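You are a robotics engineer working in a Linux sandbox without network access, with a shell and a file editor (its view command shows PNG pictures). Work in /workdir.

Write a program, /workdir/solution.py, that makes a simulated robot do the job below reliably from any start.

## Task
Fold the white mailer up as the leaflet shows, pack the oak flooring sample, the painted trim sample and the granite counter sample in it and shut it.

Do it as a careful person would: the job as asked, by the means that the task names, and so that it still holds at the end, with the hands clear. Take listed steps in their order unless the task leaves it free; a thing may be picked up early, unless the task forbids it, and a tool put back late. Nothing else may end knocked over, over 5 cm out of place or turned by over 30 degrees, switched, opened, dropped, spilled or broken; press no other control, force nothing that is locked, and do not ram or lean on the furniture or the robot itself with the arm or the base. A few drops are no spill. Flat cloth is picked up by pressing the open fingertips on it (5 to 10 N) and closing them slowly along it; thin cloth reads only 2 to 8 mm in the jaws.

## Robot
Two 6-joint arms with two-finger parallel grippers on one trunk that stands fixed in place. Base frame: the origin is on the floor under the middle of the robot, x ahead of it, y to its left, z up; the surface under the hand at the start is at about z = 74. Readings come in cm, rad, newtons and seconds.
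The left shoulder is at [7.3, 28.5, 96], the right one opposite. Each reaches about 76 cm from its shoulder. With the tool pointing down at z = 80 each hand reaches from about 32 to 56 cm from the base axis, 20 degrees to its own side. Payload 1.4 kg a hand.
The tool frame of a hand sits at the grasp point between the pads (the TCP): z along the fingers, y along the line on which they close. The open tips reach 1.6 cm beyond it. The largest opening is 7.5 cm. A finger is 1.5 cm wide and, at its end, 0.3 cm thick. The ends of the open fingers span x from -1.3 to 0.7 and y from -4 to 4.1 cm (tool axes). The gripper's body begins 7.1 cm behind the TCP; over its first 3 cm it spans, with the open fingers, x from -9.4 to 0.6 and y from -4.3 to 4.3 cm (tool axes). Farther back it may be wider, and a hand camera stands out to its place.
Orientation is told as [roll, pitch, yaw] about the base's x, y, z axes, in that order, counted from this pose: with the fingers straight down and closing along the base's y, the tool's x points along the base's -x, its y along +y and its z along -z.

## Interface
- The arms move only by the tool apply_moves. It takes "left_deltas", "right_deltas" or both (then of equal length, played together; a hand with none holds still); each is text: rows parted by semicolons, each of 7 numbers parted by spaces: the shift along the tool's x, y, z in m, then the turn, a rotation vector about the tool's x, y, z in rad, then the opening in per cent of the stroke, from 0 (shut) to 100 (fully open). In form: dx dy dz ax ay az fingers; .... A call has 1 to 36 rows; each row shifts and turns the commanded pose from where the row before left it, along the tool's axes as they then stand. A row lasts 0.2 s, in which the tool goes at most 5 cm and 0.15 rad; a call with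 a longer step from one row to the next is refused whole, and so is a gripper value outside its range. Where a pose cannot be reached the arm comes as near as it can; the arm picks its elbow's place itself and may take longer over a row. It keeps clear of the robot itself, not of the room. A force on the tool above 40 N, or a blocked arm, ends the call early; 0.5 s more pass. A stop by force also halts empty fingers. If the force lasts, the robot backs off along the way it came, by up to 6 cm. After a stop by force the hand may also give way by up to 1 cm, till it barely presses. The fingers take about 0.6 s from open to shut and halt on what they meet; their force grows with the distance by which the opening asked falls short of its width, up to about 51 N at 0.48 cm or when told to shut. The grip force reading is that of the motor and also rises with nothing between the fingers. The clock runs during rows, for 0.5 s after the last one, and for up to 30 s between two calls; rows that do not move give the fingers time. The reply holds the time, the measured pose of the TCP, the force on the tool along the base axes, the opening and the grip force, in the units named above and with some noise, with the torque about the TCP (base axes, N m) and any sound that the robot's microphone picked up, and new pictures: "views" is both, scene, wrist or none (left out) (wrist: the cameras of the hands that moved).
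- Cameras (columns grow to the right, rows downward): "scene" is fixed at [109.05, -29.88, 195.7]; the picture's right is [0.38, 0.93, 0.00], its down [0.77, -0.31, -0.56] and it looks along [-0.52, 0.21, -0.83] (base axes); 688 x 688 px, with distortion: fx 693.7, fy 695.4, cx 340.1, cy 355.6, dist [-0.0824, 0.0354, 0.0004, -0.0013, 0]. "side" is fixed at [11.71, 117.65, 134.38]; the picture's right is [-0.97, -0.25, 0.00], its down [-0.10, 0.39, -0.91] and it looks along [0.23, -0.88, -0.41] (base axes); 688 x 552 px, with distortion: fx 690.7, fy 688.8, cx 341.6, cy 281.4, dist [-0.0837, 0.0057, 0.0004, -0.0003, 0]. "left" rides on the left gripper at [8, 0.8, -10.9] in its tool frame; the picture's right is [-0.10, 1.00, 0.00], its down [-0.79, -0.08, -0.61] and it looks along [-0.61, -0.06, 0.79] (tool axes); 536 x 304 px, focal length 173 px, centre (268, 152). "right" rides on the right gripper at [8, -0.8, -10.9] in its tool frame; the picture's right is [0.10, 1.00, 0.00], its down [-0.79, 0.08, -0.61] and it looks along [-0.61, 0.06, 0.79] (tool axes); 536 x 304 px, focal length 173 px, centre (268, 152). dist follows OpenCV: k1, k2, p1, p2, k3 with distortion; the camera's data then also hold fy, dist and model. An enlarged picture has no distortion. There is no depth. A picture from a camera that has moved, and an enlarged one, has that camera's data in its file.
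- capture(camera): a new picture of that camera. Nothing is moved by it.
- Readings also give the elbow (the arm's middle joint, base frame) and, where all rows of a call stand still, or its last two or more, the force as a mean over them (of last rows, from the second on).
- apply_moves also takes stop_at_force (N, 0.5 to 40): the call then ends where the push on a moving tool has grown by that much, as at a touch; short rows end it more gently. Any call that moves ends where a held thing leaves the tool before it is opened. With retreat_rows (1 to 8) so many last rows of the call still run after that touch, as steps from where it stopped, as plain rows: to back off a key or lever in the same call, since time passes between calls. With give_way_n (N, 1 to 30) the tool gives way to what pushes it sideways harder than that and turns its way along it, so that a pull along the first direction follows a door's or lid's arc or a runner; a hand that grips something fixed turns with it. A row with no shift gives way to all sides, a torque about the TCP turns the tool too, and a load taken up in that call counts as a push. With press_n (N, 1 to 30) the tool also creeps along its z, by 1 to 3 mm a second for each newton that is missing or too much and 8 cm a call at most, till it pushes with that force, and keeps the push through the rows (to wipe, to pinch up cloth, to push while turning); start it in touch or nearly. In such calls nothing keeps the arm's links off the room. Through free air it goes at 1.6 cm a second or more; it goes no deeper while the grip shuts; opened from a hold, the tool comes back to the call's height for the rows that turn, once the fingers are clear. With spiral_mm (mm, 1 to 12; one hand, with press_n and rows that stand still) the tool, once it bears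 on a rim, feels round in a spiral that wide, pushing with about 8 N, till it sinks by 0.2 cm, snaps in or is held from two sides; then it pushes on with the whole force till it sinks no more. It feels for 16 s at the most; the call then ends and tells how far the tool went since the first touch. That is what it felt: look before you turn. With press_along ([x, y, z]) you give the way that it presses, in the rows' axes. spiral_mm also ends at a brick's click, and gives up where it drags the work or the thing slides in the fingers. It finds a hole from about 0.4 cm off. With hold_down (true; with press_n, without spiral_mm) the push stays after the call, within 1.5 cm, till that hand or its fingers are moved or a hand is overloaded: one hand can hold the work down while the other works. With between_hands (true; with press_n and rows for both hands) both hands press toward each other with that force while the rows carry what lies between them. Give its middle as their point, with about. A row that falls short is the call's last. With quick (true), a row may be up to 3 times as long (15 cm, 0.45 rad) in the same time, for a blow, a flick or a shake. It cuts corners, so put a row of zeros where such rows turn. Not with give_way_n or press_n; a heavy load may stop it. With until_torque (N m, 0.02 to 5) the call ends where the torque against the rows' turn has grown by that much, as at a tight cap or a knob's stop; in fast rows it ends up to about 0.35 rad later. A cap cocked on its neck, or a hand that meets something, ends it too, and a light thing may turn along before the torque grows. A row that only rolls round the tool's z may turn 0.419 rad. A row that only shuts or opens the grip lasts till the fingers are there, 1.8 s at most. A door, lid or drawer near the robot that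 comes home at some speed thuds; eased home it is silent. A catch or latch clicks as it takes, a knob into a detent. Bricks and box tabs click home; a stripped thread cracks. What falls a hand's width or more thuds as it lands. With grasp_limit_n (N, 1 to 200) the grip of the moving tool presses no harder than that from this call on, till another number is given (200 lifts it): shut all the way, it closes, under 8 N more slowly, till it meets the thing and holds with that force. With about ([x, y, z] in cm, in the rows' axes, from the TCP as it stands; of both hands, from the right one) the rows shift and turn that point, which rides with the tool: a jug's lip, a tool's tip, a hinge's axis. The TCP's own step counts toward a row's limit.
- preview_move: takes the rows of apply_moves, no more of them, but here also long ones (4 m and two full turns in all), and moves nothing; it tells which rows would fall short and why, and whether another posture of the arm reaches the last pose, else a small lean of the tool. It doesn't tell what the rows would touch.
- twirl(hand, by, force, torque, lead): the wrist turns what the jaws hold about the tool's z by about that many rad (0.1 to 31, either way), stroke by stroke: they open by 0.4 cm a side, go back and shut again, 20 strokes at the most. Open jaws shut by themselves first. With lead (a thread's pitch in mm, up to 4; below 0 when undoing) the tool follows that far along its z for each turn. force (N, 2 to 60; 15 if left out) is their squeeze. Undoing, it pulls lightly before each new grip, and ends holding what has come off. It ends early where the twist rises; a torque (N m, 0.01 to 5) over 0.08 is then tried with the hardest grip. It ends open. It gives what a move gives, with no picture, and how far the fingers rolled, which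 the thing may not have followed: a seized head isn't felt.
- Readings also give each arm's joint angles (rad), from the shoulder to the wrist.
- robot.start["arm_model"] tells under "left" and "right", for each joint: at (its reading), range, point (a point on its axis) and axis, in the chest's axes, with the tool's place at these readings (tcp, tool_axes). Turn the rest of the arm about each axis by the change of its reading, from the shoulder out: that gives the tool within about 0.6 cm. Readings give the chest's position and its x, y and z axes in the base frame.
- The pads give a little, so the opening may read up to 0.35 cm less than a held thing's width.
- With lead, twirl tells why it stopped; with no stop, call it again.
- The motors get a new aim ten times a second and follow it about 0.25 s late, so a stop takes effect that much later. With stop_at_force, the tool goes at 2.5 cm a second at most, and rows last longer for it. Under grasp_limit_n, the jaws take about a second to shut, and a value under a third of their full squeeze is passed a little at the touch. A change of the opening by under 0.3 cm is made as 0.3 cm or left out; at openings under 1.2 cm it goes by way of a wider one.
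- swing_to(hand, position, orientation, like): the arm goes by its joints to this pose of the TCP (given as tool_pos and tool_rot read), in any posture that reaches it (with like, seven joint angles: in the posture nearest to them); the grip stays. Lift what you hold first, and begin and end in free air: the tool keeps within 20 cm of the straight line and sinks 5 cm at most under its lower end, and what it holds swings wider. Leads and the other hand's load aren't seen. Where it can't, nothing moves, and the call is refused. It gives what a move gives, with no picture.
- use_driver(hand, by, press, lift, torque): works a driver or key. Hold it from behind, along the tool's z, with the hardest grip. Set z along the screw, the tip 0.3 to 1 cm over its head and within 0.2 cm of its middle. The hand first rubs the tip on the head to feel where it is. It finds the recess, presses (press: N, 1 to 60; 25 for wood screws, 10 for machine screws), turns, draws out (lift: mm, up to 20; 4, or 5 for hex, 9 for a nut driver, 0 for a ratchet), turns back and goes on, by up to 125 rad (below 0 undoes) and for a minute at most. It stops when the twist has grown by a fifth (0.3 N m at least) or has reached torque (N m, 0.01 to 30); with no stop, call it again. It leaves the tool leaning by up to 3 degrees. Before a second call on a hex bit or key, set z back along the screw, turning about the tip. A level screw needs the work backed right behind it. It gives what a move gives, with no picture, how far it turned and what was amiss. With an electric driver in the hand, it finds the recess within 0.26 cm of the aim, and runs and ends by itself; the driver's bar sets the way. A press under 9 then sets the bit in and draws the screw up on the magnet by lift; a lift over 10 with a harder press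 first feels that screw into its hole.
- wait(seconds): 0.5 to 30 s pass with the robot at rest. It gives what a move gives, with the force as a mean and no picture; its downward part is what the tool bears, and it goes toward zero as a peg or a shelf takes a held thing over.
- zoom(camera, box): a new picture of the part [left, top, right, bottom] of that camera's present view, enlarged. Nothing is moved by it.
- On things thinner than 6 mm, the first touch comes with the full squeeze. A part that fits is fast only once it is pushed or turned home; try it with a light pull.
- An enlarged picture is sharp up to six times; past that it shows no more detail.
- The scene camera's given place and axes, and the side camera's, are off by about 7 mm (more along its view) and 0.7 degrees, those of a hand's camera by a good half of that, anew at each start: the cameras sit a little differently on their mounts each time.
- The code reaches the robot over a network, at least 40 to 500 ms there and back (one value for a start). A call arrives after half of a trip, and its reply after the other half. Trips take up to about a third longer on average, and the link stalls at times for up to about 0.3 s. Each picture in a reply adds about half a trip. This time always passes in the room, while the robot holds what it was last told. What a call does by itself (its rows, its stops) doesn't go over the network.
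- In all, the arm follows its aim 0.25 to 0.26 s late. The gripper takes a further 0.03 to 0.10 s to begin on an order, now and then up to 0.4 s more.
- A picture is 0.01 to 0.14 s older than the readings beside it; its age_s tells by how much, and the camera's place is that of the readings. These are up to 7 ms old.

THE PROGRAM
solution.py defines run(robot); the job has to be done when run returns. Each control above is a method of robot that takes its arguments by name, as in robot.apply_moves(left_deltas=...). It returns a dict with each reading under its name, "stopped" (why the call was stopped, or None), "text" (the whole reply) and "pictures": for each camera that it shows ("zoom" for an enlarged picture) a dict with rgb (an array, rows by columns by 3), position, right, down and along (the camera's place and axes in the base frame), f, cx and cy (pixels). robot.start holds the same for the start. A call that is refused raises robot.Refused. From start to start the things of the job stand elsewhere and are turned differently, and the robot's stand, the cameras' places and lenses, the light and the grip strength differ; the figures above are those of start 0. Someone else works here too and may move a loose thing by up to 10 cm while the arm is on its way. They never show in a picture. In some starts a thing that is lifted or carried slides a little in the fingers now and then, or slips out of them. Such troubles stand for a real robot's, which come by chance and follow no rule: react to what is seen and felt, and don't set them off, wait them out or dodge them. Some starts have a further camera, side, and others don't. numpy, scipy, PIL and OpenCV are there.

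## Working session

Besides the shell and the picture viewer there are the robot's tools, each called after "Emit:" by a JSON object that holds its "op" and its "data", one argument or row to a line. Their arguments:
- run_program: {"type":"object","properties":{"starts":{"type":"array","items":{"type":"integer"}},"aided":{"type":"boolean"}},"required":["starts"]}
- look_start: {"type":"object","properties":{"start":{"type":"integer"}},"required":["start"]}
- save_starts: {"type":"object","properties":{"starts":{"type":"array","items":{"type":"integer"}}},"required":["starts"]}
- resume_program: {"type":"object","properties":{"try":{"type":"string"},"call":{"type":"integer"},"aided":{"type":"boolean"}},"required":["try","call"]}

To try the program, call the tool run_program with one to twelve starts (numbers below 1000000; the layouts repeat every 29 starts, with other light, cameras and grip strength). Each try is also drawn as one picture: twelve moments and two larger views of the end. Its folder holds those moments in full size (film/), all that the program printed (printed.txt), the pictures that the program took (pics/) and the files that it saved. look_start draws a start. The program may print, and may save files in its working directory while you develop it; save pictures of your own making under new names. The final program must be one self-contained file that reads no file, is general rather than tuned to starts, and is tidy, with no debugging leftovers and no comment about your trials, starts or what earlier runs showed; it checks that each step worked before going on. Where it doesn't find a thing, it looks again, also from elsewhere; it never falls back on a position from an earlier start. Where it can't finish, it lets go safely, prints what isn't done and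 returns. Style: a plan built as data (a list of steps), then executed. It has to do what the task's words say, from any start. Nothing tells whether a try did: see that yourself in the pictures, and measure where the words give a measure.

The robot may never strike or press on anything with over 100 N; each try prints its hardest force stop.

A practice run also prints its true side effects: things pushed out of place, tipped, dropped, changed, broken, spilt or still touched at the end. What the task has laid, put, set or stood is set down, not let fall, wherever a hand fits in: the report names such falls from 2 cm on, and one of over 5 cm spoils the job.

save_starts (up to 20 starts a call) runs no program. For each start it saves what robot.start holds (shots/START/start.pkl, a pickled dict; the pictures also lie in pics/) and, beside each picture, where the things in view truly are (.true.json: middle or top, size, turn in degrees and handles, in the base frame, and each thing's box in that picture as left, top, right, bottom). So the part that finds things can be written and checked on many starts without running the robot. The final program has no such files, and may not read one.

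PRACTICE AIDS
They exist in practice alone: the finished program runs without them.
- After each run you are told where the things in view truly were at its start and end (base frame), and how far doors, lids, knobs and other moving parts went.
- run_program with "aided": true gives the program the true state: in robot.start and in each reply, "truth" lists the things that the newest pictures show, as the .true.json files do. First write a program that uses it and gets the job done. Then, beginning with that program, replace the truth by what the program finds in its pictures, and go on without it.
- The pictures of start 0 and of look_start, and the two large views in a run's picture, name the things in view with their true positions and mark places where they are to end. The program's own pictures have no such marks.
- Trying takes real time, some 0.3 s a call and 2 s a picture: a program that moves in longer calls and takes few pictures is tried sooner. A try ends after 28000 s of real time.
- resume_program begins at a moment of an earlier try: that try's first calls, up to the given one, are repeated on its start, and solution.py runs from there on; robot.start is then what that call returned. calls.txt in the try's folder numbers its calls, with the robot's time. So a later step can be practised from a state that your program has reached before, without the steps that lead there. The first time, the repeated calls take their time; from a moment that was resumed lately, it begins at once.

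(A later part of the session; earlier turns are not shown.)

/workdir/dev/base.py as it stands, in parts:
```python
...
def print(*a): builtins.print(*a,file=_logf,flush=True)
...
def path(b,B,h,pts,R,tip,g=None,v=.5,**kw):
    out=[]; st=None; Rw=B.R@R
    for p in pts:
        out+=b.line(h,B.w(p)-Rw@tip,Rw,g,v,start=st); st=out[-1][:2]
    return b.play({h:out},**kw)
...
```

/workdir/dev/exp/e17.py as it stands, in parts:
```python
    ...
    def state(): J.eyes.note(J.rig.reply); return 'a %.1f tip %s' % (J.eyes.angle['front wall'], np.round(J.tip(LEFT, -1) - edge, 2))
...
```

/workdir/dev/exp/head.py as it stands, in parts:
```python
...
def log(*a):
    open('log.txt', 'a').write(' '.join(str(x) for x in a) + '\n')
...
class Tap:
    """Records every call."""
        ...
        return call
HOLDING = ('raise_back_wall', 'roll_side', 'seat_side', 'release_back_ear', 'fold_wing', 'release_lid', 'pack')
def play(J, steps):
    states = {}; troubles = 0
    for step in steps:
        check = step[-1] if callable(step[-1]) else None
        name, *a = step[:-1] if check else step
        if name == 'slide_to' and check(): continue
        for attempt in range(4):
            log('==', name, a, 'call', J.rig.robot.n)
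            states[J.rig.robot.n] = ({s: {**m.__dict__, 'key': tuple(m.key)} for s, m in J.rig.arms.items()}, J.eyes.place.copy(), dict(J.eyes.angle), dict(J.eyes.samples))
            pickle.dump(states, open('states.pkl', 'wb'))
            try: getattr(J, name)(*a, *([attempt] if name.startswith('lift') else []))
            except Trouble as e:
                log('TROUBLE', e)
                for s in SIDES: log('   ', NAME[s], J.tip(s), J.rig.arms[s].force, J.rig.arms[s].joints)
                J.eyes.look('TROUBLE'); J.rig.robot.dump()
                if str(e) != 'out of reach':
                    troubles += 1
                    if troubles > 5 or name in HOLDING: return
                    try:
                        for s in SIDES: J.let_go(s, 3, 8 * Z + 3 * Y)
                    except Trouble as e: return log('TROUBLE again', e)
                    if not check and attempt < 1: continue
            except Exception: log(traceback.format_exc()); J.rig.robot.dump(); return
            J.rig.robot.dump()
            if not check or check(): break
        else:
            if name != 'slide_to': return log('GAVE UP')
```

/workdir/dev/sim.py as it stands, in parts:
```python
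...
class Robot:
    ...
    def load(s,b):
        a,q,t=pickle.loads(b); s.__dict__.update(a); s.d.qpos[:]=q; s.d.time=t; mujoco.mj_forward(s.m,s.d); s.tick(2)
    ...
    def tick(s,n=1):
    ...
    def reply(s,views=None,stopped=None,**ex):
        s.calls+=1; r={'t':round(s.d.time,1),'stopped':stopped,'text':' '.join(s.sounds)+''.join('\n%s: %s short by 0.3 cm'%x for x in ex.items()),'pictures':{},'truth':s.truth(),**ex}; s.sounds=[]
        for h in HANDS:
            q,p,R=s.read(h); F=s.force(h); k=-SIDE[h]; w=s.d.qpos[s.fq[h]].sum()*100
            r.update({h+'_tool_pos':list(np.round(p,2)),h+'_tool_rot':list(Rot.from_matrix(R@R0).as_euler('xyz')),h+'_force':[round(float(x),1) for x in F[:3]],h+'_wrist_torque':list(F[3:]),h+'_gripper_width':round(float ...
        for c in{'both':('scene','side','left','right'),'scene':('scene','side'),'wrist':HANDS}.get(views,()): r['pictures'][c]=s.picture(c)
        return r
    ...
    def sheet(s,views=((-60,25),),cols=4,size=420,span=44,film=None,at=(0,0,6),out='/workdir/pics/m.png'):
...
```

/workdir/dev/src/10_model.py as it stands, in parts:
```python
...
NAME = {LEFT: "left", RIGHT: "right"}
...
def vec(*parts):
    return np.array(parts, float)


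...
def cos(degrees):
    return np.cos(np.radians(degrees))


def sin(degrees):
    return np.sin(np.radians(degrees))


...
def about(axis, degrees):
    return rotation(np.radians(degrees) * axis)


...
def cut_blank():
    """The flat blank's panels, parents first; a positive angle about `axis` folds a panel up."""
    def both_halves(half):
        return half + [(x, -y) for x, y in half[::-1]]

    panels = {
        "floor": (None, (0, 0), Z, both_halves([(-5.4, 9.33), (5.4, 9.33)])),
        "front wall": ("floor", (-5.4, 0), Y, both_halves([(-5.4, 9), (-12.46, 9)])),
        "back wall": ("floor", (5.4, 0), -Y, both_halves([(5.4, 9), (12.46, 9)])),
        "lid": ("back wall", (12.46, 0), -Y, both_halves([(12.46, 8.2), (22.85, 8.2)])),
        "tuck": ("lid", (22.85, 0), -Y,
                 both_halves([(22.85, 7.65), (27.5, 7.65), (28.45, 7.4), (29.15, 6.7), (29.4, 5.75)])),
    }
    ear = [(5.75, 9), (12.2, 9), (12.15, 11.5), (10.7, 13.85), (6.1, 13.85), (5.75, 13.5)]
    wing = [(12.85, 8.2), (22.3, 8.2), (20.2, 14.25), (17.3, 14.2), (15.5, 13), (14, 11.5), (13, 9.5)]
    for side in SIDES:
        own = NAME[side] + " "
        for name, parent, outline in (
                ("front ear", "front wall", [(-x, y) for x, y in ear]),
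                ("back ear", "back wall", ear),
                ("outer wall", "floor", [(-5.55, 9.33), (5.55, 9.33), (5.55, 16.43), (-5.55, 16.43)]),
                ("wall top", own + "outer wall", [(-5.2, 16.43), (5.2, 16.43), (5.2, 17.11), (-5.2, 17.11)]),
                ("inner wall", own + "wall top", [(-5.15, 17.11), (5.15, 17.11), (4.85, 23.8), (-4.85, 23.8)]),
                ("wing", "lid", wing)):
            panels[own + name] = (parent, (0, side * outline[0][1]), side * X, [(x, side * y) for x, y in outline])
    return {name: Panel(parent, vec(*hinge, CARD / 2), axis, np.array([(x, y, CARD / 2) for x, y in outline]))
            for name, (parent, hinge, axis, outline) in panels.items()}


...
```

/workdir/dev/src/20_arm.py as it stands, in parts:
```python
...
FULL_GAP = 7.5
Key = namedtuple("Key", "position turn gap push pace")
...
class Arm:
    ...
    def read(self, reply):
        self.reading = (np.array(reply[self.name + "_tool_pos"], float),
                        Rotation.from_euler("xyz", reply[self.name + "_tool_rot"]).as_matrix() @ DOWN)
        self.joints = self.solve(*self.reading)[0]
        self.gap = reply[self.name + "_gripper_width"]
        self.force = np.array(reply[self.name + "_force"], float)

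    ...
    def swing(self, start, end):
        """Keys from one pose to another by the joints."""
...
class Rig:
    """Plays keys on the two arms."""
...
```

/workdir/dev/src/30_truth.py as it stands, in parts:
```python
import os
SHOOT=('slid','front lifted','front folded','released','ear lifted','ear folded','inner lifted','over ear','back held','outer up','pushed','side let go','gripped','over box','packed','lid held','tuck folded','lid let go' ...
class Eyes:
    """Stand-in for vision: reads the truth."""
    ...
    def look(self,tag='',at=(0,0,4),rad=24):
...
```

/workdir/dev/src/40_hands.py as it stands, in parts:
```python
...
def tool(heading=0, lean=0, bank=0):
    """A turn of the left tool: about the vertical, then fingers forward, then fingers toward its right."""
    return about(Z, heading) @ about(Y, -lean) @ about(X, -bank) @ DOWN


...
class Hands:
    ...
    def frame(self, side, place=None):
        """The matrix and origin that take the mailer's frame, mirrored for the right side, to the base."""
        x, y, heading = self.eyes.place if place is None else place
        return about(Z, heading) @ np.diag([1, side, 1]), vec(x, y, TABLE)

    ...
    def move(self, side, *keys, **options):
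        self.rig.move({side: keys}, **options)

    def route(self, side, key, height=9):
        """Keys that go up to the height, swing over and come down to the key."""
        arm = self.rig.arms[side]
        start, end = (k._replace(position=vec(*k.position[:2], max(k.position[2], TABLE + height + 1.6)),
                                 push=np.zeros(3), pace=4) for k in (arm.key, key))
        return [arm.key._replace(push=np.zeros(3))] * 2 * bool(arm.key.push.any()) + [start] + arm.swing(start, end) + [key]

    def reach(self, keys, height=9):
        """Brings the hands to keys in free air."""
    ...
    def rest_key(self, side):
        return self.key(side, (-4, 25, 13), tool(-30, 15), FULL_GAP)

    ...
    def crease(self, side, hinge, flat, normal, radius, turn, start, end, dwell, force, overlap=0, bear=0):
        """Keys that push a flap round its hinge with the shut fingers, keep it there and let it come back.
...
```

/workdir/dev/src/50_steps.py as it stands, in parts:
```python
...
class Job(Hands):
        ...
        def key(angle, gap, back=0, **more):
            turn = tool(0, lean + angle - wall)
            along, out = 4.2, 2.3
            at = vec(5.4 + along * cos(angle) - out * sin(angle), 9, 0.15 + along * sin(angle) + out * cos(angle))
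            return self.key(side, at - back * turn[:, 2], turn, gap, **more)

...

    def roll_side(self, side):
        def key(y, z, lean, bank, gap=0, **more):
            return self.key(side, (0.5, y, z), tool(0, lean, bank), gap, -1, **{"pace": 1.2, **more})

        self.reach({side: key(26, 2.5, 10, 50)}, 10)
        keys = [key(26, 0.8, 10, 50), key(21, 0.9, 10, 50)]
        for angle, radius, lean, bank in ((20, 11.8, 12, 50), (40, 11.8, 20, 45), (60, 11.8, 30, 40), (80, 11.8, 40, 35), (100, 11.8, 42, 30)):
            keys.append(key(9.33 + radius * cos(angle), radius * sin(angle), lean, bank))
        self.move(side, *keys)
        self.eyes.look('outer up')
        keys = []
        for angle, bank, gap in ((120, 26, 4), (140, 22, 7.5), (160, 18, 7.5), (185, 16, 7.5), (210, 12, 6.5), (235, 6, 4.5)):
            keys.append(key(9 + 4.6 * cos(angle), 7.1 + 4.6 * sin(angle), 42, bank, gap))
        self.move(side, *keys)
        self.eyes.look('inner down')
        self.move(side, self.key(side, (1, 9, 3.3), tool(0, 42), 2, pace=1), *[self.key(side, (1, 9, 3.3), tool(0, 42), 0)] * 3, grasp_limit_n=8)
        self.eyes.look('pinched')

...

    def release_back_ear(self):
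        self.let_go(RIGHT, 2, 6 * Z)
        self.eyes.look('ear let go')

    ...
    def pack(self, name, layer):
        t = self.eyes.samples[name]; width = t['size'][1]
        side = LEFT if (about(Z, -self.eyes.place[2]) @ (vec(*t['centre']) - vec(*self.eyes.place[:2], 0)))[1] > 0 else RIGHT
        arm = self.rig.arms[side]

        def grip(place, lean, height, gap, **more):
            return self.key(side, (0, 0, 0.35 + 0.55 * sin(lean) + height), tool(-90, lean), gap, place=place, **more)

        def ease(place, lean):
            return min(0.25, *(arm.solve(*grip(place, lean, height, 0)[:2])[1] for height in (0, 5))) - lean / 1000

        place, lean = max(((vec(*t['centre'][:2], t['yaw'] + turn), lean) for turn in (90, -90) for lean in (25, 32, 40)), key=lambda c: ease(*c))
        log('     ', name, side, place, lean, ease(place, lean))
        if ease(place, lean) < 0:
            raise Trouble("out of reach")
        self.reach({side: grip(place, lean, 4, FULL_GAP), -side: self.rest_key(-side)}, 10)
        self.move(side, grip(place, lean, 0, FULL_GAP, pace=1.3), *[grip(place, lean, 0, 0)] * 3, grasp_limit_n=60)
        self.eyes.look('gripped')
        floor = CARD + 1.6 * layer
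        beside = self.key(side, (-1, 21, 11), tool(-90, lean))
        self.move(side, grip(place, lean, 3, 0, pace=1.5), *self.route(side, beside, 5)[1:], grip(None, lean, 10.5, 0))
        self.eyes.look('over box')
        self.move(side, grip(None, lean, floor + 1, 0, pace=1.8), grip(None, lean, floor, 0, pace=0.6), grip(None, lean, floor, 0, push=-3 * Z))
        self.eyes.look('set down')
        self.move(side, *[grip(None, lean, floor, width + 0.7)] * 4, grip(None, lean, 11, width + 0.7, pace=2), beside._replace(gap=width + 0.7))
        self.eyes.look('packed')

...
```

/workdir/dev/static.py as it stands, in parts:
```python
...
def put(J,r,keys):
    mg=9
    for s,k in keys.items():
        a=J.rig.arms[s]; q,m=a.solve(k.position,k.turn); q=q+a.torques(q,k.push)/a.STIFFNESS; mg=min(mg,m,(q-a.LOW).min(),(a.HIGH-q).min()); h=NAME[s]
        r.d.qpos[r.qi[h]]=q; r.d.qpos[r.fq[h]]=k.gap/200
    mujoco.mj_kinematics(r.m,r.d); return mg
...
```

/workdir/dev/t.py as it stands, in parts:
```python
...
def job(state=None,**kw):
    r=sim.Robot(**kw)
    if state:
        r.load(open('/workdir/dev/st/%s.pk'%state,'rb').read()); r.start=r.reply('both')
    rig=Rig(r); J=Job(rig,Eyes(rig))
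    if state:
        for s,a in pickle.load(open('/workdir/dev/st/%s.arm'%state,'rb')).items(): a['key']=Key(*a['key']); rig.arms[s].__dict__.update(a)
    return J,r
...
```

View /workdir/pics/m.png

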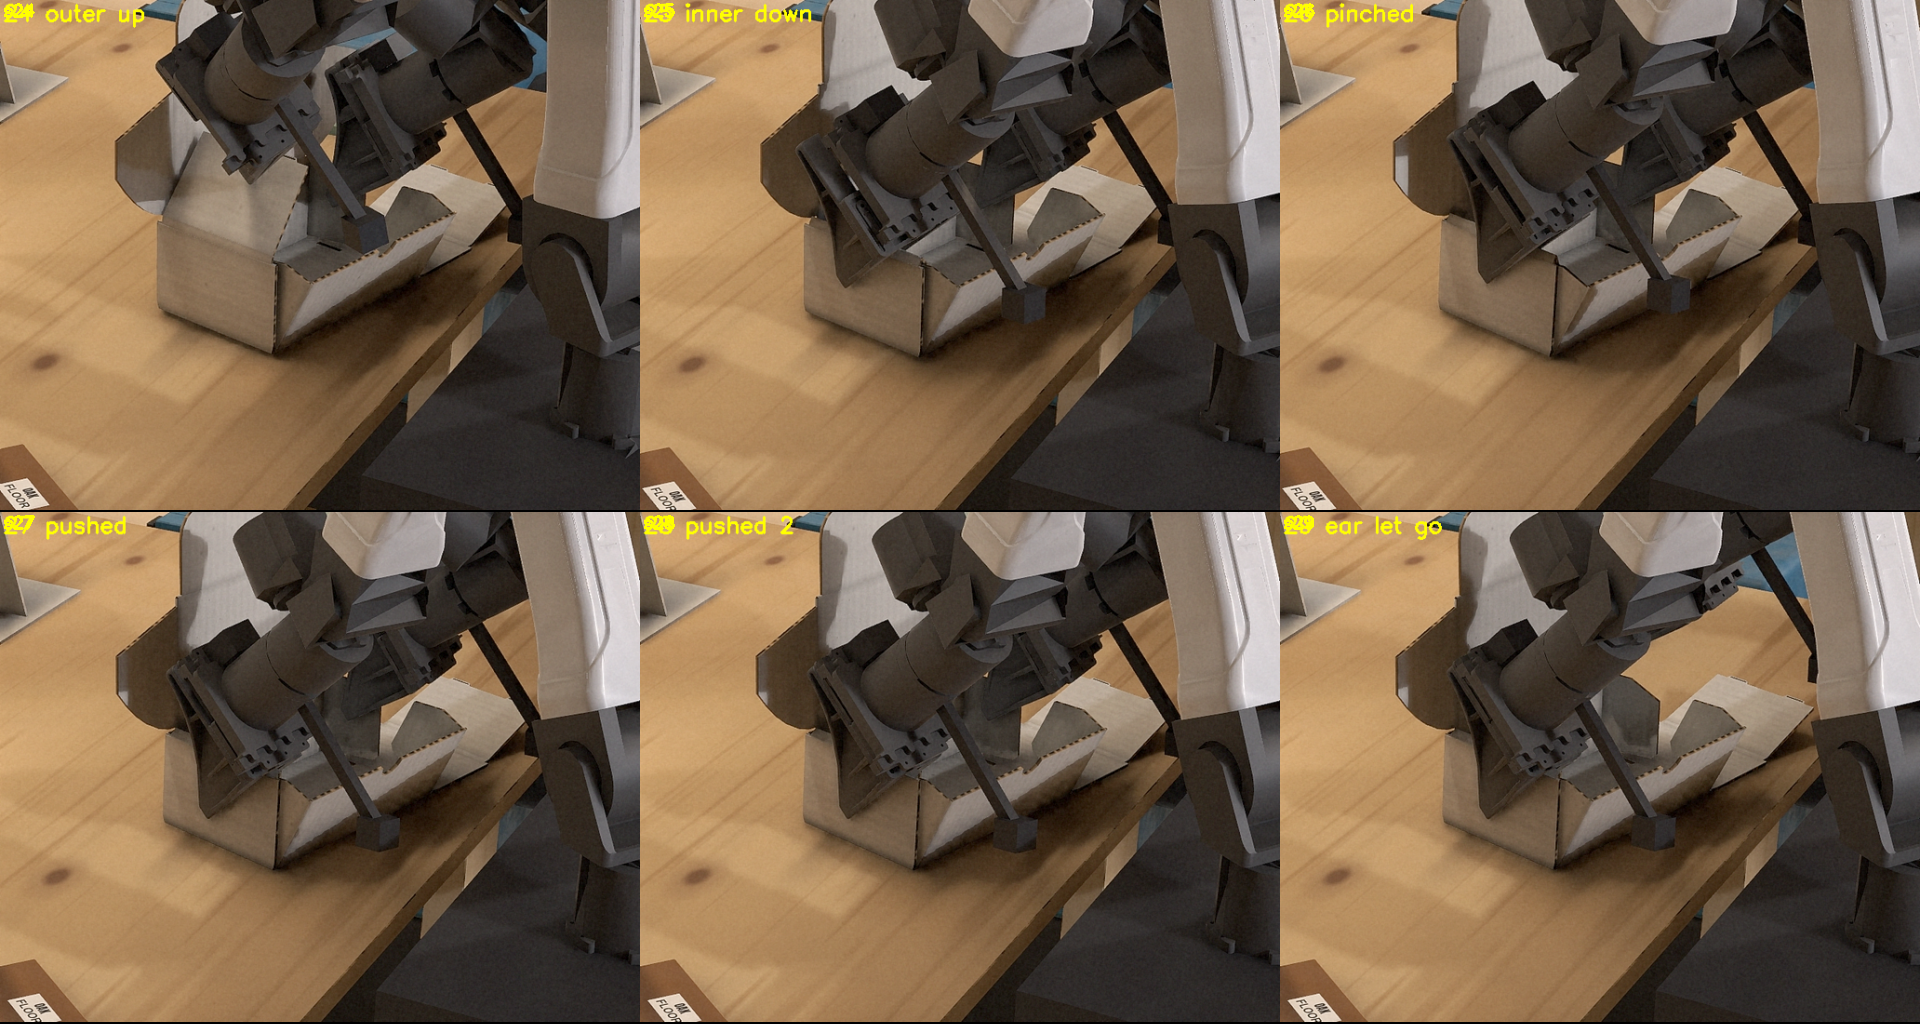

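```bash
cd /workdir/dev; cat static.py; echo ----; cat hs.py | head -30; echo ----; cat lay.py; cat lg.sh
```

```text
"""static clearance of commanded poses"""
from t import *
import mujoco
def put(J,r,keys):
    mg=9
    for s,k in keys.items():
        a=J.rig.arms[s]; q,m=a.solve(k.position,k.turn); q=q+a.torques(q,k.push)/a.STIFFNESS; mg=min(mg,m,(q-a.LOW).min(),(a.HIGH-q).min()); h=NAME[s]
        r.d.qpos[r.qi[h]]=q; r.d.qpos[r.fq[h]]=k.gap/200
    mujoco.mj_kinematics(r.m,r.d); return mg
def gap(r,cap=7):
    best=(cap,'',''); B=r.m.geom('beam').id; X=r.d.geom_xpos; rb=r.m.geom_rbound
    P=[((np.linalg.norm(X[a]-X[b])-rb[a]-rb[b])*100,a,b) for a in r.own['left'] for b in r.own['right']]+[(X[a][0]*100-rb[a]*100-13.8,a,B) for h in sim.HANDS for a in r.own[h]]
    for lo,a,b in sorted(P):
        if lo>best[0]: break
        x=r.dist(r.m.geom(a).name,r.m.geom(b).name)-(.8 if b==B else 0)
        if x<best[0]: best=(round(x,1),r.m.geom(a).name,r.m.geom(b).name)
    return best
POSES={'A':(33,-4,-15),'B':(37,0,0),'C':(41,0,0)}
----
from coll import *
import itertools
def both(kp,kh,s):
    H=[];E=[];M=[]
    for b in (kh._replace(push=np.zeros(3)),kh):
        M.append(put(J,r,{s:kp,-s:b})); g=allgap(r,999,15); big=lambda x:x[1][1:] in('up','elb') or x[2][1:] in('up','elb')
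        H.append(min([x for x in g if not big(x)]+[(15,)])); E.append(min([x[0] for x in g if big(x)]+[15]))
    return min(H),min(E),round(float(min(M)),2)
for place in ((36,-4,-20),(36,-8,-20),(38.5,-6,-15)):
  res=[]
  for py,hy,ht in itertools.product((4,6),(0,),((-20,5,28),(0,0,35),(-10,-5,35),(-20,0,40),(-35,0,30),(-35,-8,35),(-50,-5,35),(-20,0,15),(-50,0,20))):
    kh=J.key(1,(4.2,5.5-py,.3),tool(*ht),push=-20*Z,place=place); o=[]
    for at,gap,push in(((-12.46,py,0),7.5,8*X-4*Z),((-9,py,6.1),3.1,4*X-Z)):
        o.append(both(J.key(-1,at,tool(-90,0,-11),gap,-1,push=push,place=place),kh,-1))
    res.append((min(x[1] for x in o),min(x[0] for x in o),min(x[2] for x in o),py,ht))
  print(place)
  for x in sorted(res,reverse=True)[:9]: print('  ',x)
----
"""layout facts + clearance of blank poses"""
import json,glob,sys,numpy as np,cv2
exec(open('/workdir/dev/src/10_model.py').read())
EDGE={**dict.fromkeys((1,2,3,8,15,27,19),16),**dict.fromkeys((0,4,7,13,26,28),21),**dict.fromkeys((6,10,17,21,22,24,25),26.3),**dict.fromkeys((5,9,11,12,14,16,18,20,23),31.3)}
def layout(s):
    T={}
    for f in glob.glob('/workdir/shots/%d/pics/*.true.json'%s):
        d=json.load(open(f)); d=d if isinstance(d,list) else d.get('things',d)
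        for t in d: T[t['name']]=t
    b=T['white mailer']; return vec(*b['centre'][:2],wrapped(b['yaw']+90)),{n:(vec(*t['centre'][:2],t['yaw']),t['size']) for n,t in T.items() if 'sample' in n}
def put(p,pts): return np.asarray(pts)[:,:2]@about(Z,p[2])[:2,:2].T+p[:2]
def rect(size): return np.array([(a*size[0]/2,b*size[1]/2) for a,b in((1,1),(-1,1),(-1,-1),(1,-1))])
def clear(p,S):
    out={}
    for n,(q,size) in S.items():
        r=put(q,rect(size)); pts=np.vstack([np.linspace(a,b,8) for a,b in zip(r,np.roll(r,1,0))])
        out[n[:3]]=round(min(-cv2.pointPolygonTest(put(p,P.outline).astype('f4'),tuple(x),True) for P in PANELS.values() for x in pts),1)
    return out
if __name__=='__main__':
    for s,goal in eval(sys.argv[1]):
        p,S=layout(s); C=[clear(q,S) for q in np.linspace(p,vec(*goal),8)]
        print(s,EDGE[s],p,goal,{k:min(c[k] for c in C) for k in C[0]},C[-1])
#!/bin/bash
# usage: lg.sh 008_start7  -> one line per look
python3 - "$@" <<'P'
import sys,re
t=open('/workdir/runs/%s/log.txt'%sys.argv[1]).read()
t=t.replace(' \n         ',' | ').replace('np.float64','')
t=re.sub(r'\[\s+','[',t); t=re.sub(r'  +',' ',t); t=re.sub(r'\.(\s|\])',r'\1',t)
if len(sys.argv)>2 and sys.argv[2]=='s': t=re.sub(r' \| .*','',t)
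print('\n'.join(l[:260] for l in t.split('\n')))
P
```

```bash
cd /workdir/dev
cat > resume.py <<'E'
"""resume.py RUN CALL: writes exp/state.py with the program's own state at that call"""
import sys,pickle,base64,numpy as np
S=pickle.load(open('/workdir/runs/%s/states.pkl'%sys.argv[1],'rb')); print(sorted(S))
open('/workdir/dev/exp/state.py','w').write('import base64\nSTATE = pickle.loads(base64.b64decode(%r))\n'%base64.b64encode(pickle.dumps(S[int(sys.argv[2])]))+'''def restore(J):
    for s, a in STATE[0].items(): J.rig.arms[s].__dict__.update({**a, 'key': Key(*a['key'])})
    J.eyes.place = STATE[1]; J.eyes.angle.update(STATE[2]); J.eyes.samples.update(STATE[3])
''')
E
cat > build.sh <<'E'
#!/bin/bash
# usage: build.sh [exp/state.py] exp/NAME.py   (aided experiment)
cd /workdir/dev; cat src/10_model.py src/20_arm.py src/30_truth.py src/40_hands.py src/5*.py exp/head.py $@ > ../solution.py; python3 -m py_compile ../solution.py && wc -l ../solution.py
E
cat > pre.py <<'E'
"""pre-flight: runs the built solution.py on the stand-in. usage: [RES=RUN:CALL] pre.py x y heading edge"""
import sys,os,pickle; sys.path.insert(0,'/workdir/dev'); import sim, numpy as np, mujoco
os.makedirs('/tmp/pre',exist_ok=True); os.chdir('/tmp/pre'); os.system('rm -f /tmp/pre/*')
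a=[float(x) for x in sys.argv[1:]]
if os.environ.get('RES'):
    run,call=os.environ['RES'].split(':'); A,place,ang,S=pickle.load(open('/workdir/runs/%s/states.pkl'%run,'rb'))[int(call)]
    r=sim.Robot(box=place,edge=a[-1],samples={n:(*t['centre'][:2],t['yaw'],max(0,t['centre'][2]-74.8)) for n,t in S.items()})
    N={'fear':'front ear','bear':'back ear','outer':'outer wall','top':'wall top','inner':'inner wall','wing':'wing','front':'front wall','back':'back wall','lid':'lid','tuck':'tuck'}
    for i,n in enumerate(r.cn):
        v=ang[N[n] if n in N else {'L':'left ','R':'right '}[n[-1]]+N[n[:-1]]]; r.d.qpos[r.cq[i]]=np.radians(v); r.emax[i]=abs(v); r.set[i]=v if 'ear' in n or n=='front' or v<25 else .55*v
    for s,h in((1,'left'),(-1,'right')):
        r.d.qpos[r.qi[h]]=A[s]['joints']; r.d.qpos[r.fq[h]]=A[s]['gap']/200+.0006; r.cmd[h]=A[s]['told']; r.aim[h]=r.K[h].ik(*r.cmd[h])[0]; r.servo[h]=r.aim[h].copy(); r.g[h]=r.gs[h]=A[s]['key'][2]; r.lim[h]=8 if A[s]['gap']>.5 else 35
    mujoco.mj_forward(r.m,r.d); r.tick(5); r.start=r.reply('both')
else: r=sim.Robot(box=a[:3],edge=a[3])
r.every=float(os.environ.get('FILM',0))
g={'__name__':'sol'}; exec(open('/workdir/solution.py').read(),g); g['run'](r)
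os.system('cut -c1-170 log.txt | grep -v "^     " | tail -%s'%os.environ.get('N','12')); print(r.near)
if r.film: r.sheet(cols=6,size=320,film=r.film[::1+len(r.film)//37])
E
python3 resume.py 018_start25 121; tail -3 ../runs/018_start25/calls.txt; sed -n 118,124p ../runs/018_start25/calls.txt | cut -c1-150
```

```text
[0, 6, 14, 24, 33, 42, 48, 55, 60, 66, 73, 79, 84, 90, 112, 121, 128, 130, 139, 146, 151, 156, 171, 186]
195 287.8 s zoom
196 291.7 s apply_moves
197 291.8 s zoom
118 190.2 s apply_moves
119 190.3 s zoom
120 193.0 s apply_moves
121 193.1 s zoom
122 195.3 s apply_moves
123 195.4 s capture
124 195.6 s capture
```

```bash
cd /workdir/dev; python3 - <<'E'
import re
s=open('src/50_steps.py').read()
a=s.index("    def roll_side(self, side):"); b=s.index("    def release_back_ear(self):")
s=s[:a]+'''    def scoop_key(self, side, y, z, lean, bank, gap=0, **more):
        return self.key(side, (0.5, y, z), tool(0, lean, bank), gap, -1, **{"pace": 1.2, **more})

    def raise_side(self, side):
        self.reach({side: self.scoop_key(side, 27, 2.5, 10, 55)}, 10)
        self.move(side, *(self.scoop_key(side, *point) for point in (
            (26, 0.8, 10, 55), (21, 0.8, 10, 55), (20.3, 3.6, 12, 52), (18.6, 5.8, 16, 48), (17, 8, 22, 45),
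            (15.1, 10, 30, 40), (11.4, 11.6, 40, 35), (7.3, 11.6, 42, 30))))
        self.eyes.look('outer up')

    def wall_key(self, side, z, gap, force=0, **more):
        return self.key(side, (1.5, 9, z), tool(0, 42), gap, push=-force * Z, **more)

    def roll_side(self, side):
        self.move(side, *(self.scoop_key(side, 9 + 4.6 * cos(angle), 7.1 + 4.6 * sin(angle), 42, bank, gap) for angle, bank, gap in (
            (120, 26, 4), (140, 22, 7.5), (160, 18, 7.5), (185, 16, 7.5), (210, 12, 6.5), (235, 6, 4.5))))
        self.eyes.look('inner down')
        self.clamp_side(side)

    def clamp_side(self, side):
        self.move(side, self.wall_key(side, 3.2, 3, pace=1), self.wall_key(side, 2.9, 1.8, 8), *[self.wall_key(side, 2.9, 1.7, 10)] * 2, grasp_limit_n=25)
        self.eyes.look('clamped')

    def push_front_wall(self, side):
        turn, hinge, wall = tool(-90, 40), vec(-5.4, 3, 0.15), self.eyes.angle["front wall"]
        self.reach({side: self.key(side, hinge + (-7.5, 0, 5), turn)}, 10)
        self.move(side, *self.crease(side, hinge, -X, Z, 5, turn, wall - 10, 93, 0.4, 3)[:-2])
        self.eyes.look('front up')

    def leave_front_wall(self, side):
        self.move(side, self.key(side, (-9, 3, 5), tool(-90, 40)), self.key(side, (-9, 6, 11), tool(-90, 40)))
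        self.eyes.look('front left')

    def seat_side(self, side):
        for gap, force in ((1.7, 18), (1.3, 14), (1.3, 24), (0.95, 14), (0.95, 24), (0.5, 14), (1.5, 28), (0, 20)):
            self.move(side, *[self.wall_key(side, 2.45, gap, force)] * 3)
            heard = 'click' in self.rig.reply['text']
            log('     seat', gap, force, 'grip', self.rig.reply[NAME[side] + '_gripper_force'], heard)
            self.eyes.look('pushed')
            if heard: break
        self.move(side, *[self.wall_key(side, 2.45, 0.6, 15)] * 2)

'''+s[b:]
s=s.replace('''        beside = self.key(side, (-1, 21, 11), tool(-90, lean))
        self.move(side, grip(place, lean, 3, 0, pace=1.5), *self.route(side, beside, 5)[1:], grip(None, lean, 10.5, 0))
''','''        beside = self.key(side, (-1, 23, 11), tool(-90, lean))
        axes, origin = self.frame(side)
        x, y, _ = axes.T @ (vec(*place[:2], 0) - origin)
        wide = grip(place, lean, 5, 0)
        wide = wide._replace(position=wide.position + max(0, 28 - y) * axes[:, 1] * (x > 0))
        self.move(side, grip(place, lean, 3, 0, pace=1.5), wide, *arm.swing(wide, beside), grip(None, lean, 10.5, 0))
''')
s=s.replace("self.reach({side: grip(place, lean, 4, FULL_GAP), -side: self.rest_key(-side)}, 10)","""axes, origin = self.frame(side)
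        x, y, _ = axes.T @ (vec(*place[:2], 0) - origin)
        over = grip(place, lean, 4, FULL_GAP)
        self.reach({side: over._replace(position=over.position + max(0, 28 - y) * axes[:, 1] * (x > 0)), -side: self.rest_key(-side)}, 10)
        self.move(side, over)""")
open('src/50_steps.py','w').write(s)
h=open('exp/head.py').read()
h=h.replace("HOLDING = ('raise_back_wall', 'roll_side',","HOLDING = ('raise_back_wall', 'roll_side', 'clamp_side', 'push_front_wall', 'leave_front_wall', 'raise_side',")
open('exp/head.py','w').write(h)
t=open('src/30_truth.py').read()
t=t.replace("'pushed',","'clamped','front up',")
open('src/30_truth.py','w').write(t)
E
cat > exp/e19.py <<'E'
def run(robot):
    rig = Rig(Tap(robot)); J = Job(rig, Eyes(rig)); restore(J); A = J.eyes.angle
    plan = [('clamp_side', 1), ('release_back_ear',), ('push_front_wall', -1), ('seat_side', 1), ('leave_front_wall', -1),
            ('raise_side', -1, lambda: A['right outer wall'] > 60), ('roll_side', -1), ('seat_side', -1), ('release_side', 1), ('release_side', -1, lambda: True)]
    play(J, plan)
    if min(A['left outer wall'], A['right outer wall']) < 80: return log('sides not locked')
    plan = [('pack', n, i) for i, n in enumerate(('oak flooring sample', 'painted trim sample', 'granite counter sample'))]
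    plan += [('fold_tuck',), ('fold_wing', 1), ('release_lid',), ('fold_wing', -1), ('release_wings',), ('shut_lid',)]
    play(J, plan)
E
sed -i 's/    states = {}; troubles = 0/    troubles = 0/; s/^def play(J, steps):/states = {}\ndef play(J, steps):/' exp/head.py
./build.sh exp/state.py exp/e19.py; time RES=018_start25:121 FILM=4 N=100 python3 pre.py 26.3
```

```text
790 ../solution.py
== clamp_side [1] call 0
0 clamped      t2 [ 38.7   2.  -17.1] tilt 0 fw=68 bw=88 lid=-4 lfe=89 lbe=90 low=90 lwt=37 liw=122 rfe=83 rbe=75 rwt=2 riw=16 
== release_back_ear [] call 4
1 ear let go   t5 [ 38.8   2.  -16.8] tilt 0 bw=82 lwt=42 liw=119 rbe=78 
== push_front_wall [-1] call 6
2 front up     t11 [ 40.8   1.5 -10.1] tilt 0 lwt=49 liw=116 
== seat_side [1] call 11
3 pushed       t13 [41.4  1.4 -8. ] tilt 0  
4 pushed       t15 [41.6  1.4 -7.3] tilt 0 lwt=51 
5 pushed       t17 [41.7  1.3 -6.8] tilt 0  
6 pushed       t18 [41.9  1.3 -6.3] tilt 0 lwt=52 
7 pushed       t20 [41.9  1.2 -5.9] tilt 0  
8 pushed       t22 [42.   1.2 -5.5] tilt 0 fw=67 
9 pushed       t24 [42.1  1.2 -5.1] tilt 0 lwt=54 
10 pushed       t26 [42.1  1.1 -4.8] tilt 0  
== leave_front_wall [-1] call 28
11 front left   t29 [42.3  1.  -3.9] tilt 0 lwt=56 
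== raise_side [-1] call 30
12 outer up     t40 [42.3  1.  -3.8] tilt 0 fw=65 lwt=59 rfe=90 rbe=90 row=90 rwt=10 riw=23 
== roll_side [-1] call 35
13 inner down   t44 [42.3  1.  -3.6] tilt 0 liw=118 row=88 rwt=71 riw=68 
14 clamped      t45 [42.3  1.  -3.5] tilt 0 row=89 rwt=63 riw=106 
== seat_side [-1] call 41
15 pushed       t48 [42.3  1.  -3.5] tilt 0 lwt=61 riw=109 
16 pushed       t49 [42.3  1.  -3.5] tilt 0 rwt=61 riw=113 
17 pushed       t51 [42.3  1.  -3.5] tilt 0  
18 pushed       t53 [42.3  1.  -3.5] tilt 0 riw=115 
19 pushed       t54 [42.3  1.  -3.4] tilt 0  
20 pushed       t56 [42.3  1.  -3.3] tilt 0 riw=117 
21 pushed       t58 [42.3  1.  -3.3] tilt 0 riw=112 
22 pushed       t60 [42.3  1.  -3.1] tilt 0 riw=115 
== release_side [1] call 58
23 side let go  t63 [42.   1.3 -1.7] tilt 0 fw=64 low=53 lwt=38 liw=73 rwt=63 riw=117 
== release_side [-1] call 63
24 side let go  t67 [40.  -1.6 -3. ] tilt 25 fw=67 bw=78 rwt=54 riw=101 
sides not locked
{'hh': (4.7, 'lbarrel', 'rnweb', 24.5), 'beam': (4.4, 'rw2', 'beam', 8.0)}
real	0m10.676s
user	0m10.648s
sys	0m0.107s
```

```bash
cd /workdir/dev
cat > exp/e19.py <<'E'
def run(robot):
    rig = Rig(Tap(robot)); J = Job(rig, Eyes(rig)); restore(J); A = J.eyes.angle
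    J.steady = lambda: J.move(1, J.wall_key(1, 3.6, 2.4, 2), J.wall_key(1, 3.6, 2.4, 2), grasp_limit_n=25)
    play(J, [('steady',), ('release_back_ear',), ('push_front_wall', -1)])
    plan = [('clamp_side', 1), ('seat_side', 1), ('leave_front_wall', -1)]
    play(J, plan)
    if A['left wall top'] < 70: return log('left not locked')
    play(J, [('raise_side', -1, lambda: A['right outer wall'] > 60), ('roll_side', -1), ('seat_side', -1), ('release_side', 1), ('release_side', -1, lambda: True)])
    if min(A['left outer wall'], A['right outer wall']) < 80: return log('sides not locked')
    plan = [('pack', n, i) for i, n in enumerate(('oak flooring sample', 'painted trim sample', 'granite counter sample'))]
    plan += [('fold_tuck',), ('fold_wing', 1), ('release_lid',), ('fold_wing', -1), ('release_wings',), ('shut_lid',)]
    play(J, plan)
E
./build.sh exp/state.py exp/e19.py; time RES=018_start25:121 FILM=2 N=100 python3 pre.py 26.3
```

```text
793 ../solution.py
== steady [] call 0
== release_back_ear [] call 1
0 ear let go   t3 [ 38.9   2.  -17.2] tilt 0 fw=68 bw=79 lid=-4 lfe=90 lbe=90 low=90 lwt=36 liw=120 rfe=83 rbe=78 rwt=2 riw=16 
== push_front_wall [-1] call 3
1 front up     t10 [41.6  2.1 -4.1] tilt 0 lwt=40 
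== clamp_side [1] call 8
2 clamped      t12 [42.6  2.1 -0.3] tilt 0 bw=77 liw=117 
== seat_side [1] call 12
3 pushed       t14 [42.6  2.1 -0.5] tilt 0 lwt=43 
4 pushed       t16 [42.7  2.1 -0.5] tilt 0 liw=115 
5 pushed       t18 [42.7  2.  -0.5] tilt 0 lwt=45 
6 pushed       t20 [42.7  2.  -0.6] tilt 0  
7 pushed       t21 [42.7  2.  -0.6] tilt 0 lwt=47 
8 pushed       t23 [42.8  2.  -0.7] tilt 0  
9 pushed       t25 [42.8  2.  -0.7] tilt 0  
10 pushed       t27 [42.8  2.  -0.7] tilt 0 lwt=49 
== leave_front_wall [-1] call 29
11 front left   t30 [42.8  2.  -0.8] tilt 0  
left not locked
{'hh': (4.7, 'lbarrel', 'rnweb', 15.2), 'beam': (4.5, 'rw2', 'beam', 6.6)}
real	0m4.100s
user	0m4.064s
sys	0m0.124s
```

```bash
cd /workdir/dev; cat > r1.py <<'E'
from static import *
J,r=job(box=(38,0,0))
for place in ((33,-8,0),(34,-4,-15),(35,-8,10),(37,0,0),(41,0,0),(41,5,-15),(39,-10,-10)):
  print(place)
  for side in (1,):
   for lean in (15,25,35):
    for y in (4,6.3):
      o=[]
      for ang,bank in ((20,-12),(78,-12),(110,20),(142,52)):
        at=vec(-5.4-4.2*cos(ang),y,4.2*sin(ang)) if ang>30 else vec(-7.2,y,3.4)
        k=J.key(side,at,tool(-90,lean,bank),7.5*(ang<30),place=place)
        m=put(J,r,{side:k,-side:J.key(-side,(9.6,9,2.5),tool(0,5),0,place=place) if ang<100 else J.key(-side,(-4,25,13),tool(-30,15),place=place)}); g=gap(r); o.append('%.2f %s%s'%(m,g[0],g[2][:5]))
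      print('  ',side,lean,y,' | '.join(o))
E
python3 r1.py
```

```text
(33, -8, 0)
   1 15 4 0.85 3.2beam | 0.85 4.2beam | 0.58 6.7beam | -0.44 6.7beam
   1 15 6.3 0.85 3.1beam | 0.85 4.1beam | 0.61 6.7beam | -0.46 6.7beam
   1 25 4 0.85 2.7beam | 0.85 3.7beam | 0.71 6.7beam | -0.43 6.7beam
   1 25 6.3 0.80 2.6beam | 0.83 3.6beam | 0.71 6.7beam | -0.45 6.7beam
   1 35 4 0.72 2.7beam | 0.74 3.6beam | 0.71 6.7beam | -0.43 6.7beam
   1 35 6.3 0.63 2.6beam | 0.66 3.4beam | 0.71 6.7beam | -0.41 6.7beam
(34, -4, -15)
   1 15 4 0.86 4.9beam | 0.86 5.9beam | 0.43 4.0beam | -0.58 4.0beam
   1 15 6.3 0.81 5.3beam | 0.85 6.3beam | 0.44 4.0beam | -0.59 4.0beam
   1 25 4 0.74 5.3beam | 0.78 6.3beam | 0.52 4.0beam | -0.59 4.0beam
   1 25 6.3 0.69 5.7beam | 0.73 6.7beam | 0.52 4.0beam | -0.60 4.0beam
   1 35 4 0.63 5.9beam | 0.67 6.8beam | 0.54 4.0beam | -0.62 4.0beam
   1 35 6.3 0.59 6.2beam | 0.63 7 | 0.54 4.0beam | -0.64 4.0beam
(35, -8, 10)
   1 15 4 0.73 4.5beam | 0.73 5.5beam | 0.64 7 | -0.36 7
   1 15 6.3 0.73 4.0beam | 0.73 5.0beam | 0.69 7 | -0.38 7
   1 25 4 0.73 3.6beam | 0.73 4.6beam | 0.76 7 | -0.32 7
   1 25 6.3 0.73 3.1beam | 0.73 4.1beam | 0.76 7 | -0.23 7
   1 35 4 0.73 3.1beam | 0.73 4.0beam | 0.76 7 | -0.15 7
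   1 35 6.3 0.70 2.7beam | 0.73 3.5beam | 0.76 7 | -0.05 7
(37, 0, 0)
   1 15 4 0.55 6.1beam | 0.55 6.2rcam | 0.55 7 | -0.53 7
   1 15 6.3 0.55 6.0beam | 0.55 7 | 0.57 7 | -0.55 7
   1 25 4 0.55 5.8beam | 0.55 6.8beam | 0.69 7 | -0.53 7
   1 25 6.3 0.55 5.7beam | 0.55 6.7beam | 0.69 7 | -0.55 7
   1 35 4 0.55 5.7beam | 0.55 6.7beam | 0.81 7 | -0.55 7
   1 35 6.3 0.50 5.5beam | 0.54 6.5beam | 0.78 7 | -0.55 7
(41, 0, 0)
   1 15 4 0.19 6.1rcam | 0.19 6.2rcam | 0.42 7 | -0.63 7
   1 15 6.3 0.19 7 | 0.19 7 | 0.44 7 | -0.56 7
   1 25 4 0.19 7 | 0.19 7 | 0.55 7 | -0.55 7
   1 25 6.3 0.19 7 | 0.19 7 | 0.56 7 | -0.57 7
   1 35 4 0.19 7 | 0.19 7 | 0.66 7 | -0.58 7
   1 35 6.3 0.19 7 | 0.19 7 | 0.65 7 | -0.60 7
(41, 5, -15)
   1 15 4 0.34 6.1rcam | 0.34 6.2rcam | 0.31 6.9beam | -0.64 6.9beam
   1 15 6.3 0.34 7 | 0.34 7 | 0.31 6.9beam | -0.64 6.9beam
   1 25 4 0.34 7 | 0.34 7 | 0.32 6.9beam | -0.66 6.9beam
   1 25 6.3 0.34 7 | 0.34 7 | 0.31 6.9beam | -0.67 6.9beam
   1 35 4 0.34 7 | 0.34 7 | 0.31 6.9beam | -0.70 6.9beam
   1 35 6.3 0.34 7 | 0.34 7 | 0.28 6.9beam | -0.71 6.9beam
(39, -10, -10)
   1 15 4 0.75 6.1rcam | 0.75 6.2rcam | 0.09 7 | -1.20 7
   1 15 6.3 0.75 7 | 0.75 7 | 0.19 7 | -1.09 7
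   1 25 4 0.75 7 | 0.75 7 | 0.31 7 | -1.09 7
   1 25 6.3 0.75 7 | 0.75 7 | 0.36 7 | -0.99 7
   1 35 4 0.75 7 | 0.75 7 | 0.49 7 | -1.01 7
   1 35 6.3 0.75 7 | 0.75 7 | 0.49 7 | -0.92 7
```

```bash
cd /workdir/dev; cat > r1.py <<'E'
from static import *
J,r=job(box=(38,0,0))
for place in ((33,-8,0),(34,-4,-15),(35,-8,10),(37,0,0),(41,0,0),(41,5,-15),(39,-10,-10),(36,-6,-20)):
  print(place)
  for side in (1,-1):
   for lean in (45,55):
    for y in (2,):
      o=[]
      for ang,bank in ((20,-10),(80,-10),(110,20),(142,52)):
        at=vec(-5.4-4.2*cos(ang),y,4.2*sin(ang)) if ang>30 else vec(-7.2,y,3.4)
        k=J.key(side,at,about(Y,bank)@tool(-90,lean),7.5*(ang<30),place=place)
        m=put(J,r,{side:k,-side:J.key(-side,(9.6,9,2.5),tool(0,5),0,place=place) if ang<100 else J.key(-side,(-4,25,13),tool(-50,10),place=place)}); g=gap(r); o.append('%.2f %s%s'%(m,g[0],g[2][:5]))
      print('  ',side,lean,y,' | '.join(o))
E
python3 r1.py
```

```text
(33, -8, 0)
   1 45 2 0.65 3.8beam | 0.68 4.8beam | 0.68 7 | 0.42 7
   1 55 2 0.53 2.7beam | 0.56 3.7beam | 0.68 7 | 0.33 7
   -1 45 2 0.22 2.2beam | 0.27 3.2beam | 0.69 7 | 0.26 7
   -1 55 2 0.16 2.2beam | 0.21 3.4beam | 0.53 7 | 0.39 7
(34, -4, -15)
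   1 45 2 0.62 5.7beam | 0.67 7 | 0.60 5.2beam | -0.22 5.2beam
   1 55 2 0.56 6.2beam | 0.61 7 | 0.54 5.2beam | 0.05 5.2beam
   -1 45 2 0.28 1.6beam | 0.28 2.5beam | 0.67 7 | 0.42 7
   -1 55 2 0.18 -0.5beam | 0.20 0.6beam | 0.53 7 | 0.33 7
(35, -8, 10)
   1 45 2 0.72 4.1beam | 0.73 5.0beam | 0.65 7 | 0.42 7
   1 55 2 0.58 2.6beam | 0.60 3.5beam | 0.65 7 | 0.39 7
   -1 45 2 0.41 5.9beam | 0.46 7 | 0.69 7 | -0.08 7
   -1 55 2 0.41 6.6beam | 0.46 7 | 0.55 7 | -0.01 7
(37, 0, 0)
   1 45 2 0.53 6.7beam | 0.55 7 | 0.71 7 | 0.23 7
   1 55 2 0.43 5.5beam | 0.48 6.7beam | 0.57 7 | 0.35 7
   -1 45 2 0.53 6.7beam | 0.55 7 | 0.71 7 | 0.23 7
   -1 55 2 0.43 5.5beam | 0.48 6.7beam | 0.57 7 | 0.35 7
(41, 0, 0)
   1 45 2 0.19 7 | 0.19 7 | 0.69 7 | -0.09 7
   1 55 2 0.19 7 | 0.19 7 | 0.56 7 | 0.28 7
   -1 45 2 0.19 7 | 0.19 7 | 0.69 7 | -0.09 7
   -1 55 2 0.19 7 | 0.19 7 | 0.56 7 | 0.28 7
(41, 5, -15)
   1 45 2 0.34 7 | 0.34 7 | 0.47 7 | -0.57 7
   1 55 2 0.34 7 | 0.34 7 | 0.48 7 | -0.58 7
   -1 45 2 0.08 7 | 0.08 7 | 0.56 7 | 0.42 7
   -1 55 2 0.08 6.4beam | 0.08 7 | 0.56 7 | 0.37 7
(39, -10, -10)
   1 45 2 0.75 7 | 0.75 7 | 0.70 7 | -0.44 7
   1 55 2 0.75 7 | 0.75 7 | 0.57 7 | -0.10 7
   -1 45 2 -0.36 6.3beam | -0.36 7 | 0.64 7 | 0.24 7
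   -1 55 2 -0.36 4.8beam | -0.36 6.1beam | 0.54 7 | 0.39 7
(36, -6, -20)
   1 45 2 0.80 7 | 0.85 7 | 0.60 5.1beam | -0.45 5.1beam
   1 55 2 0.68 7 | 0.67 7 | 0.53 5.1beam | -0.40 5.1beam
   -1 45 2 -0.10 2.7beam | -0.10 3.6beam | 0.61 7 | 0.42 7
   -1 55 2 -0.10 0.2beam | -0.10 1.2beam | 0.53 7 | 0.33 7
```

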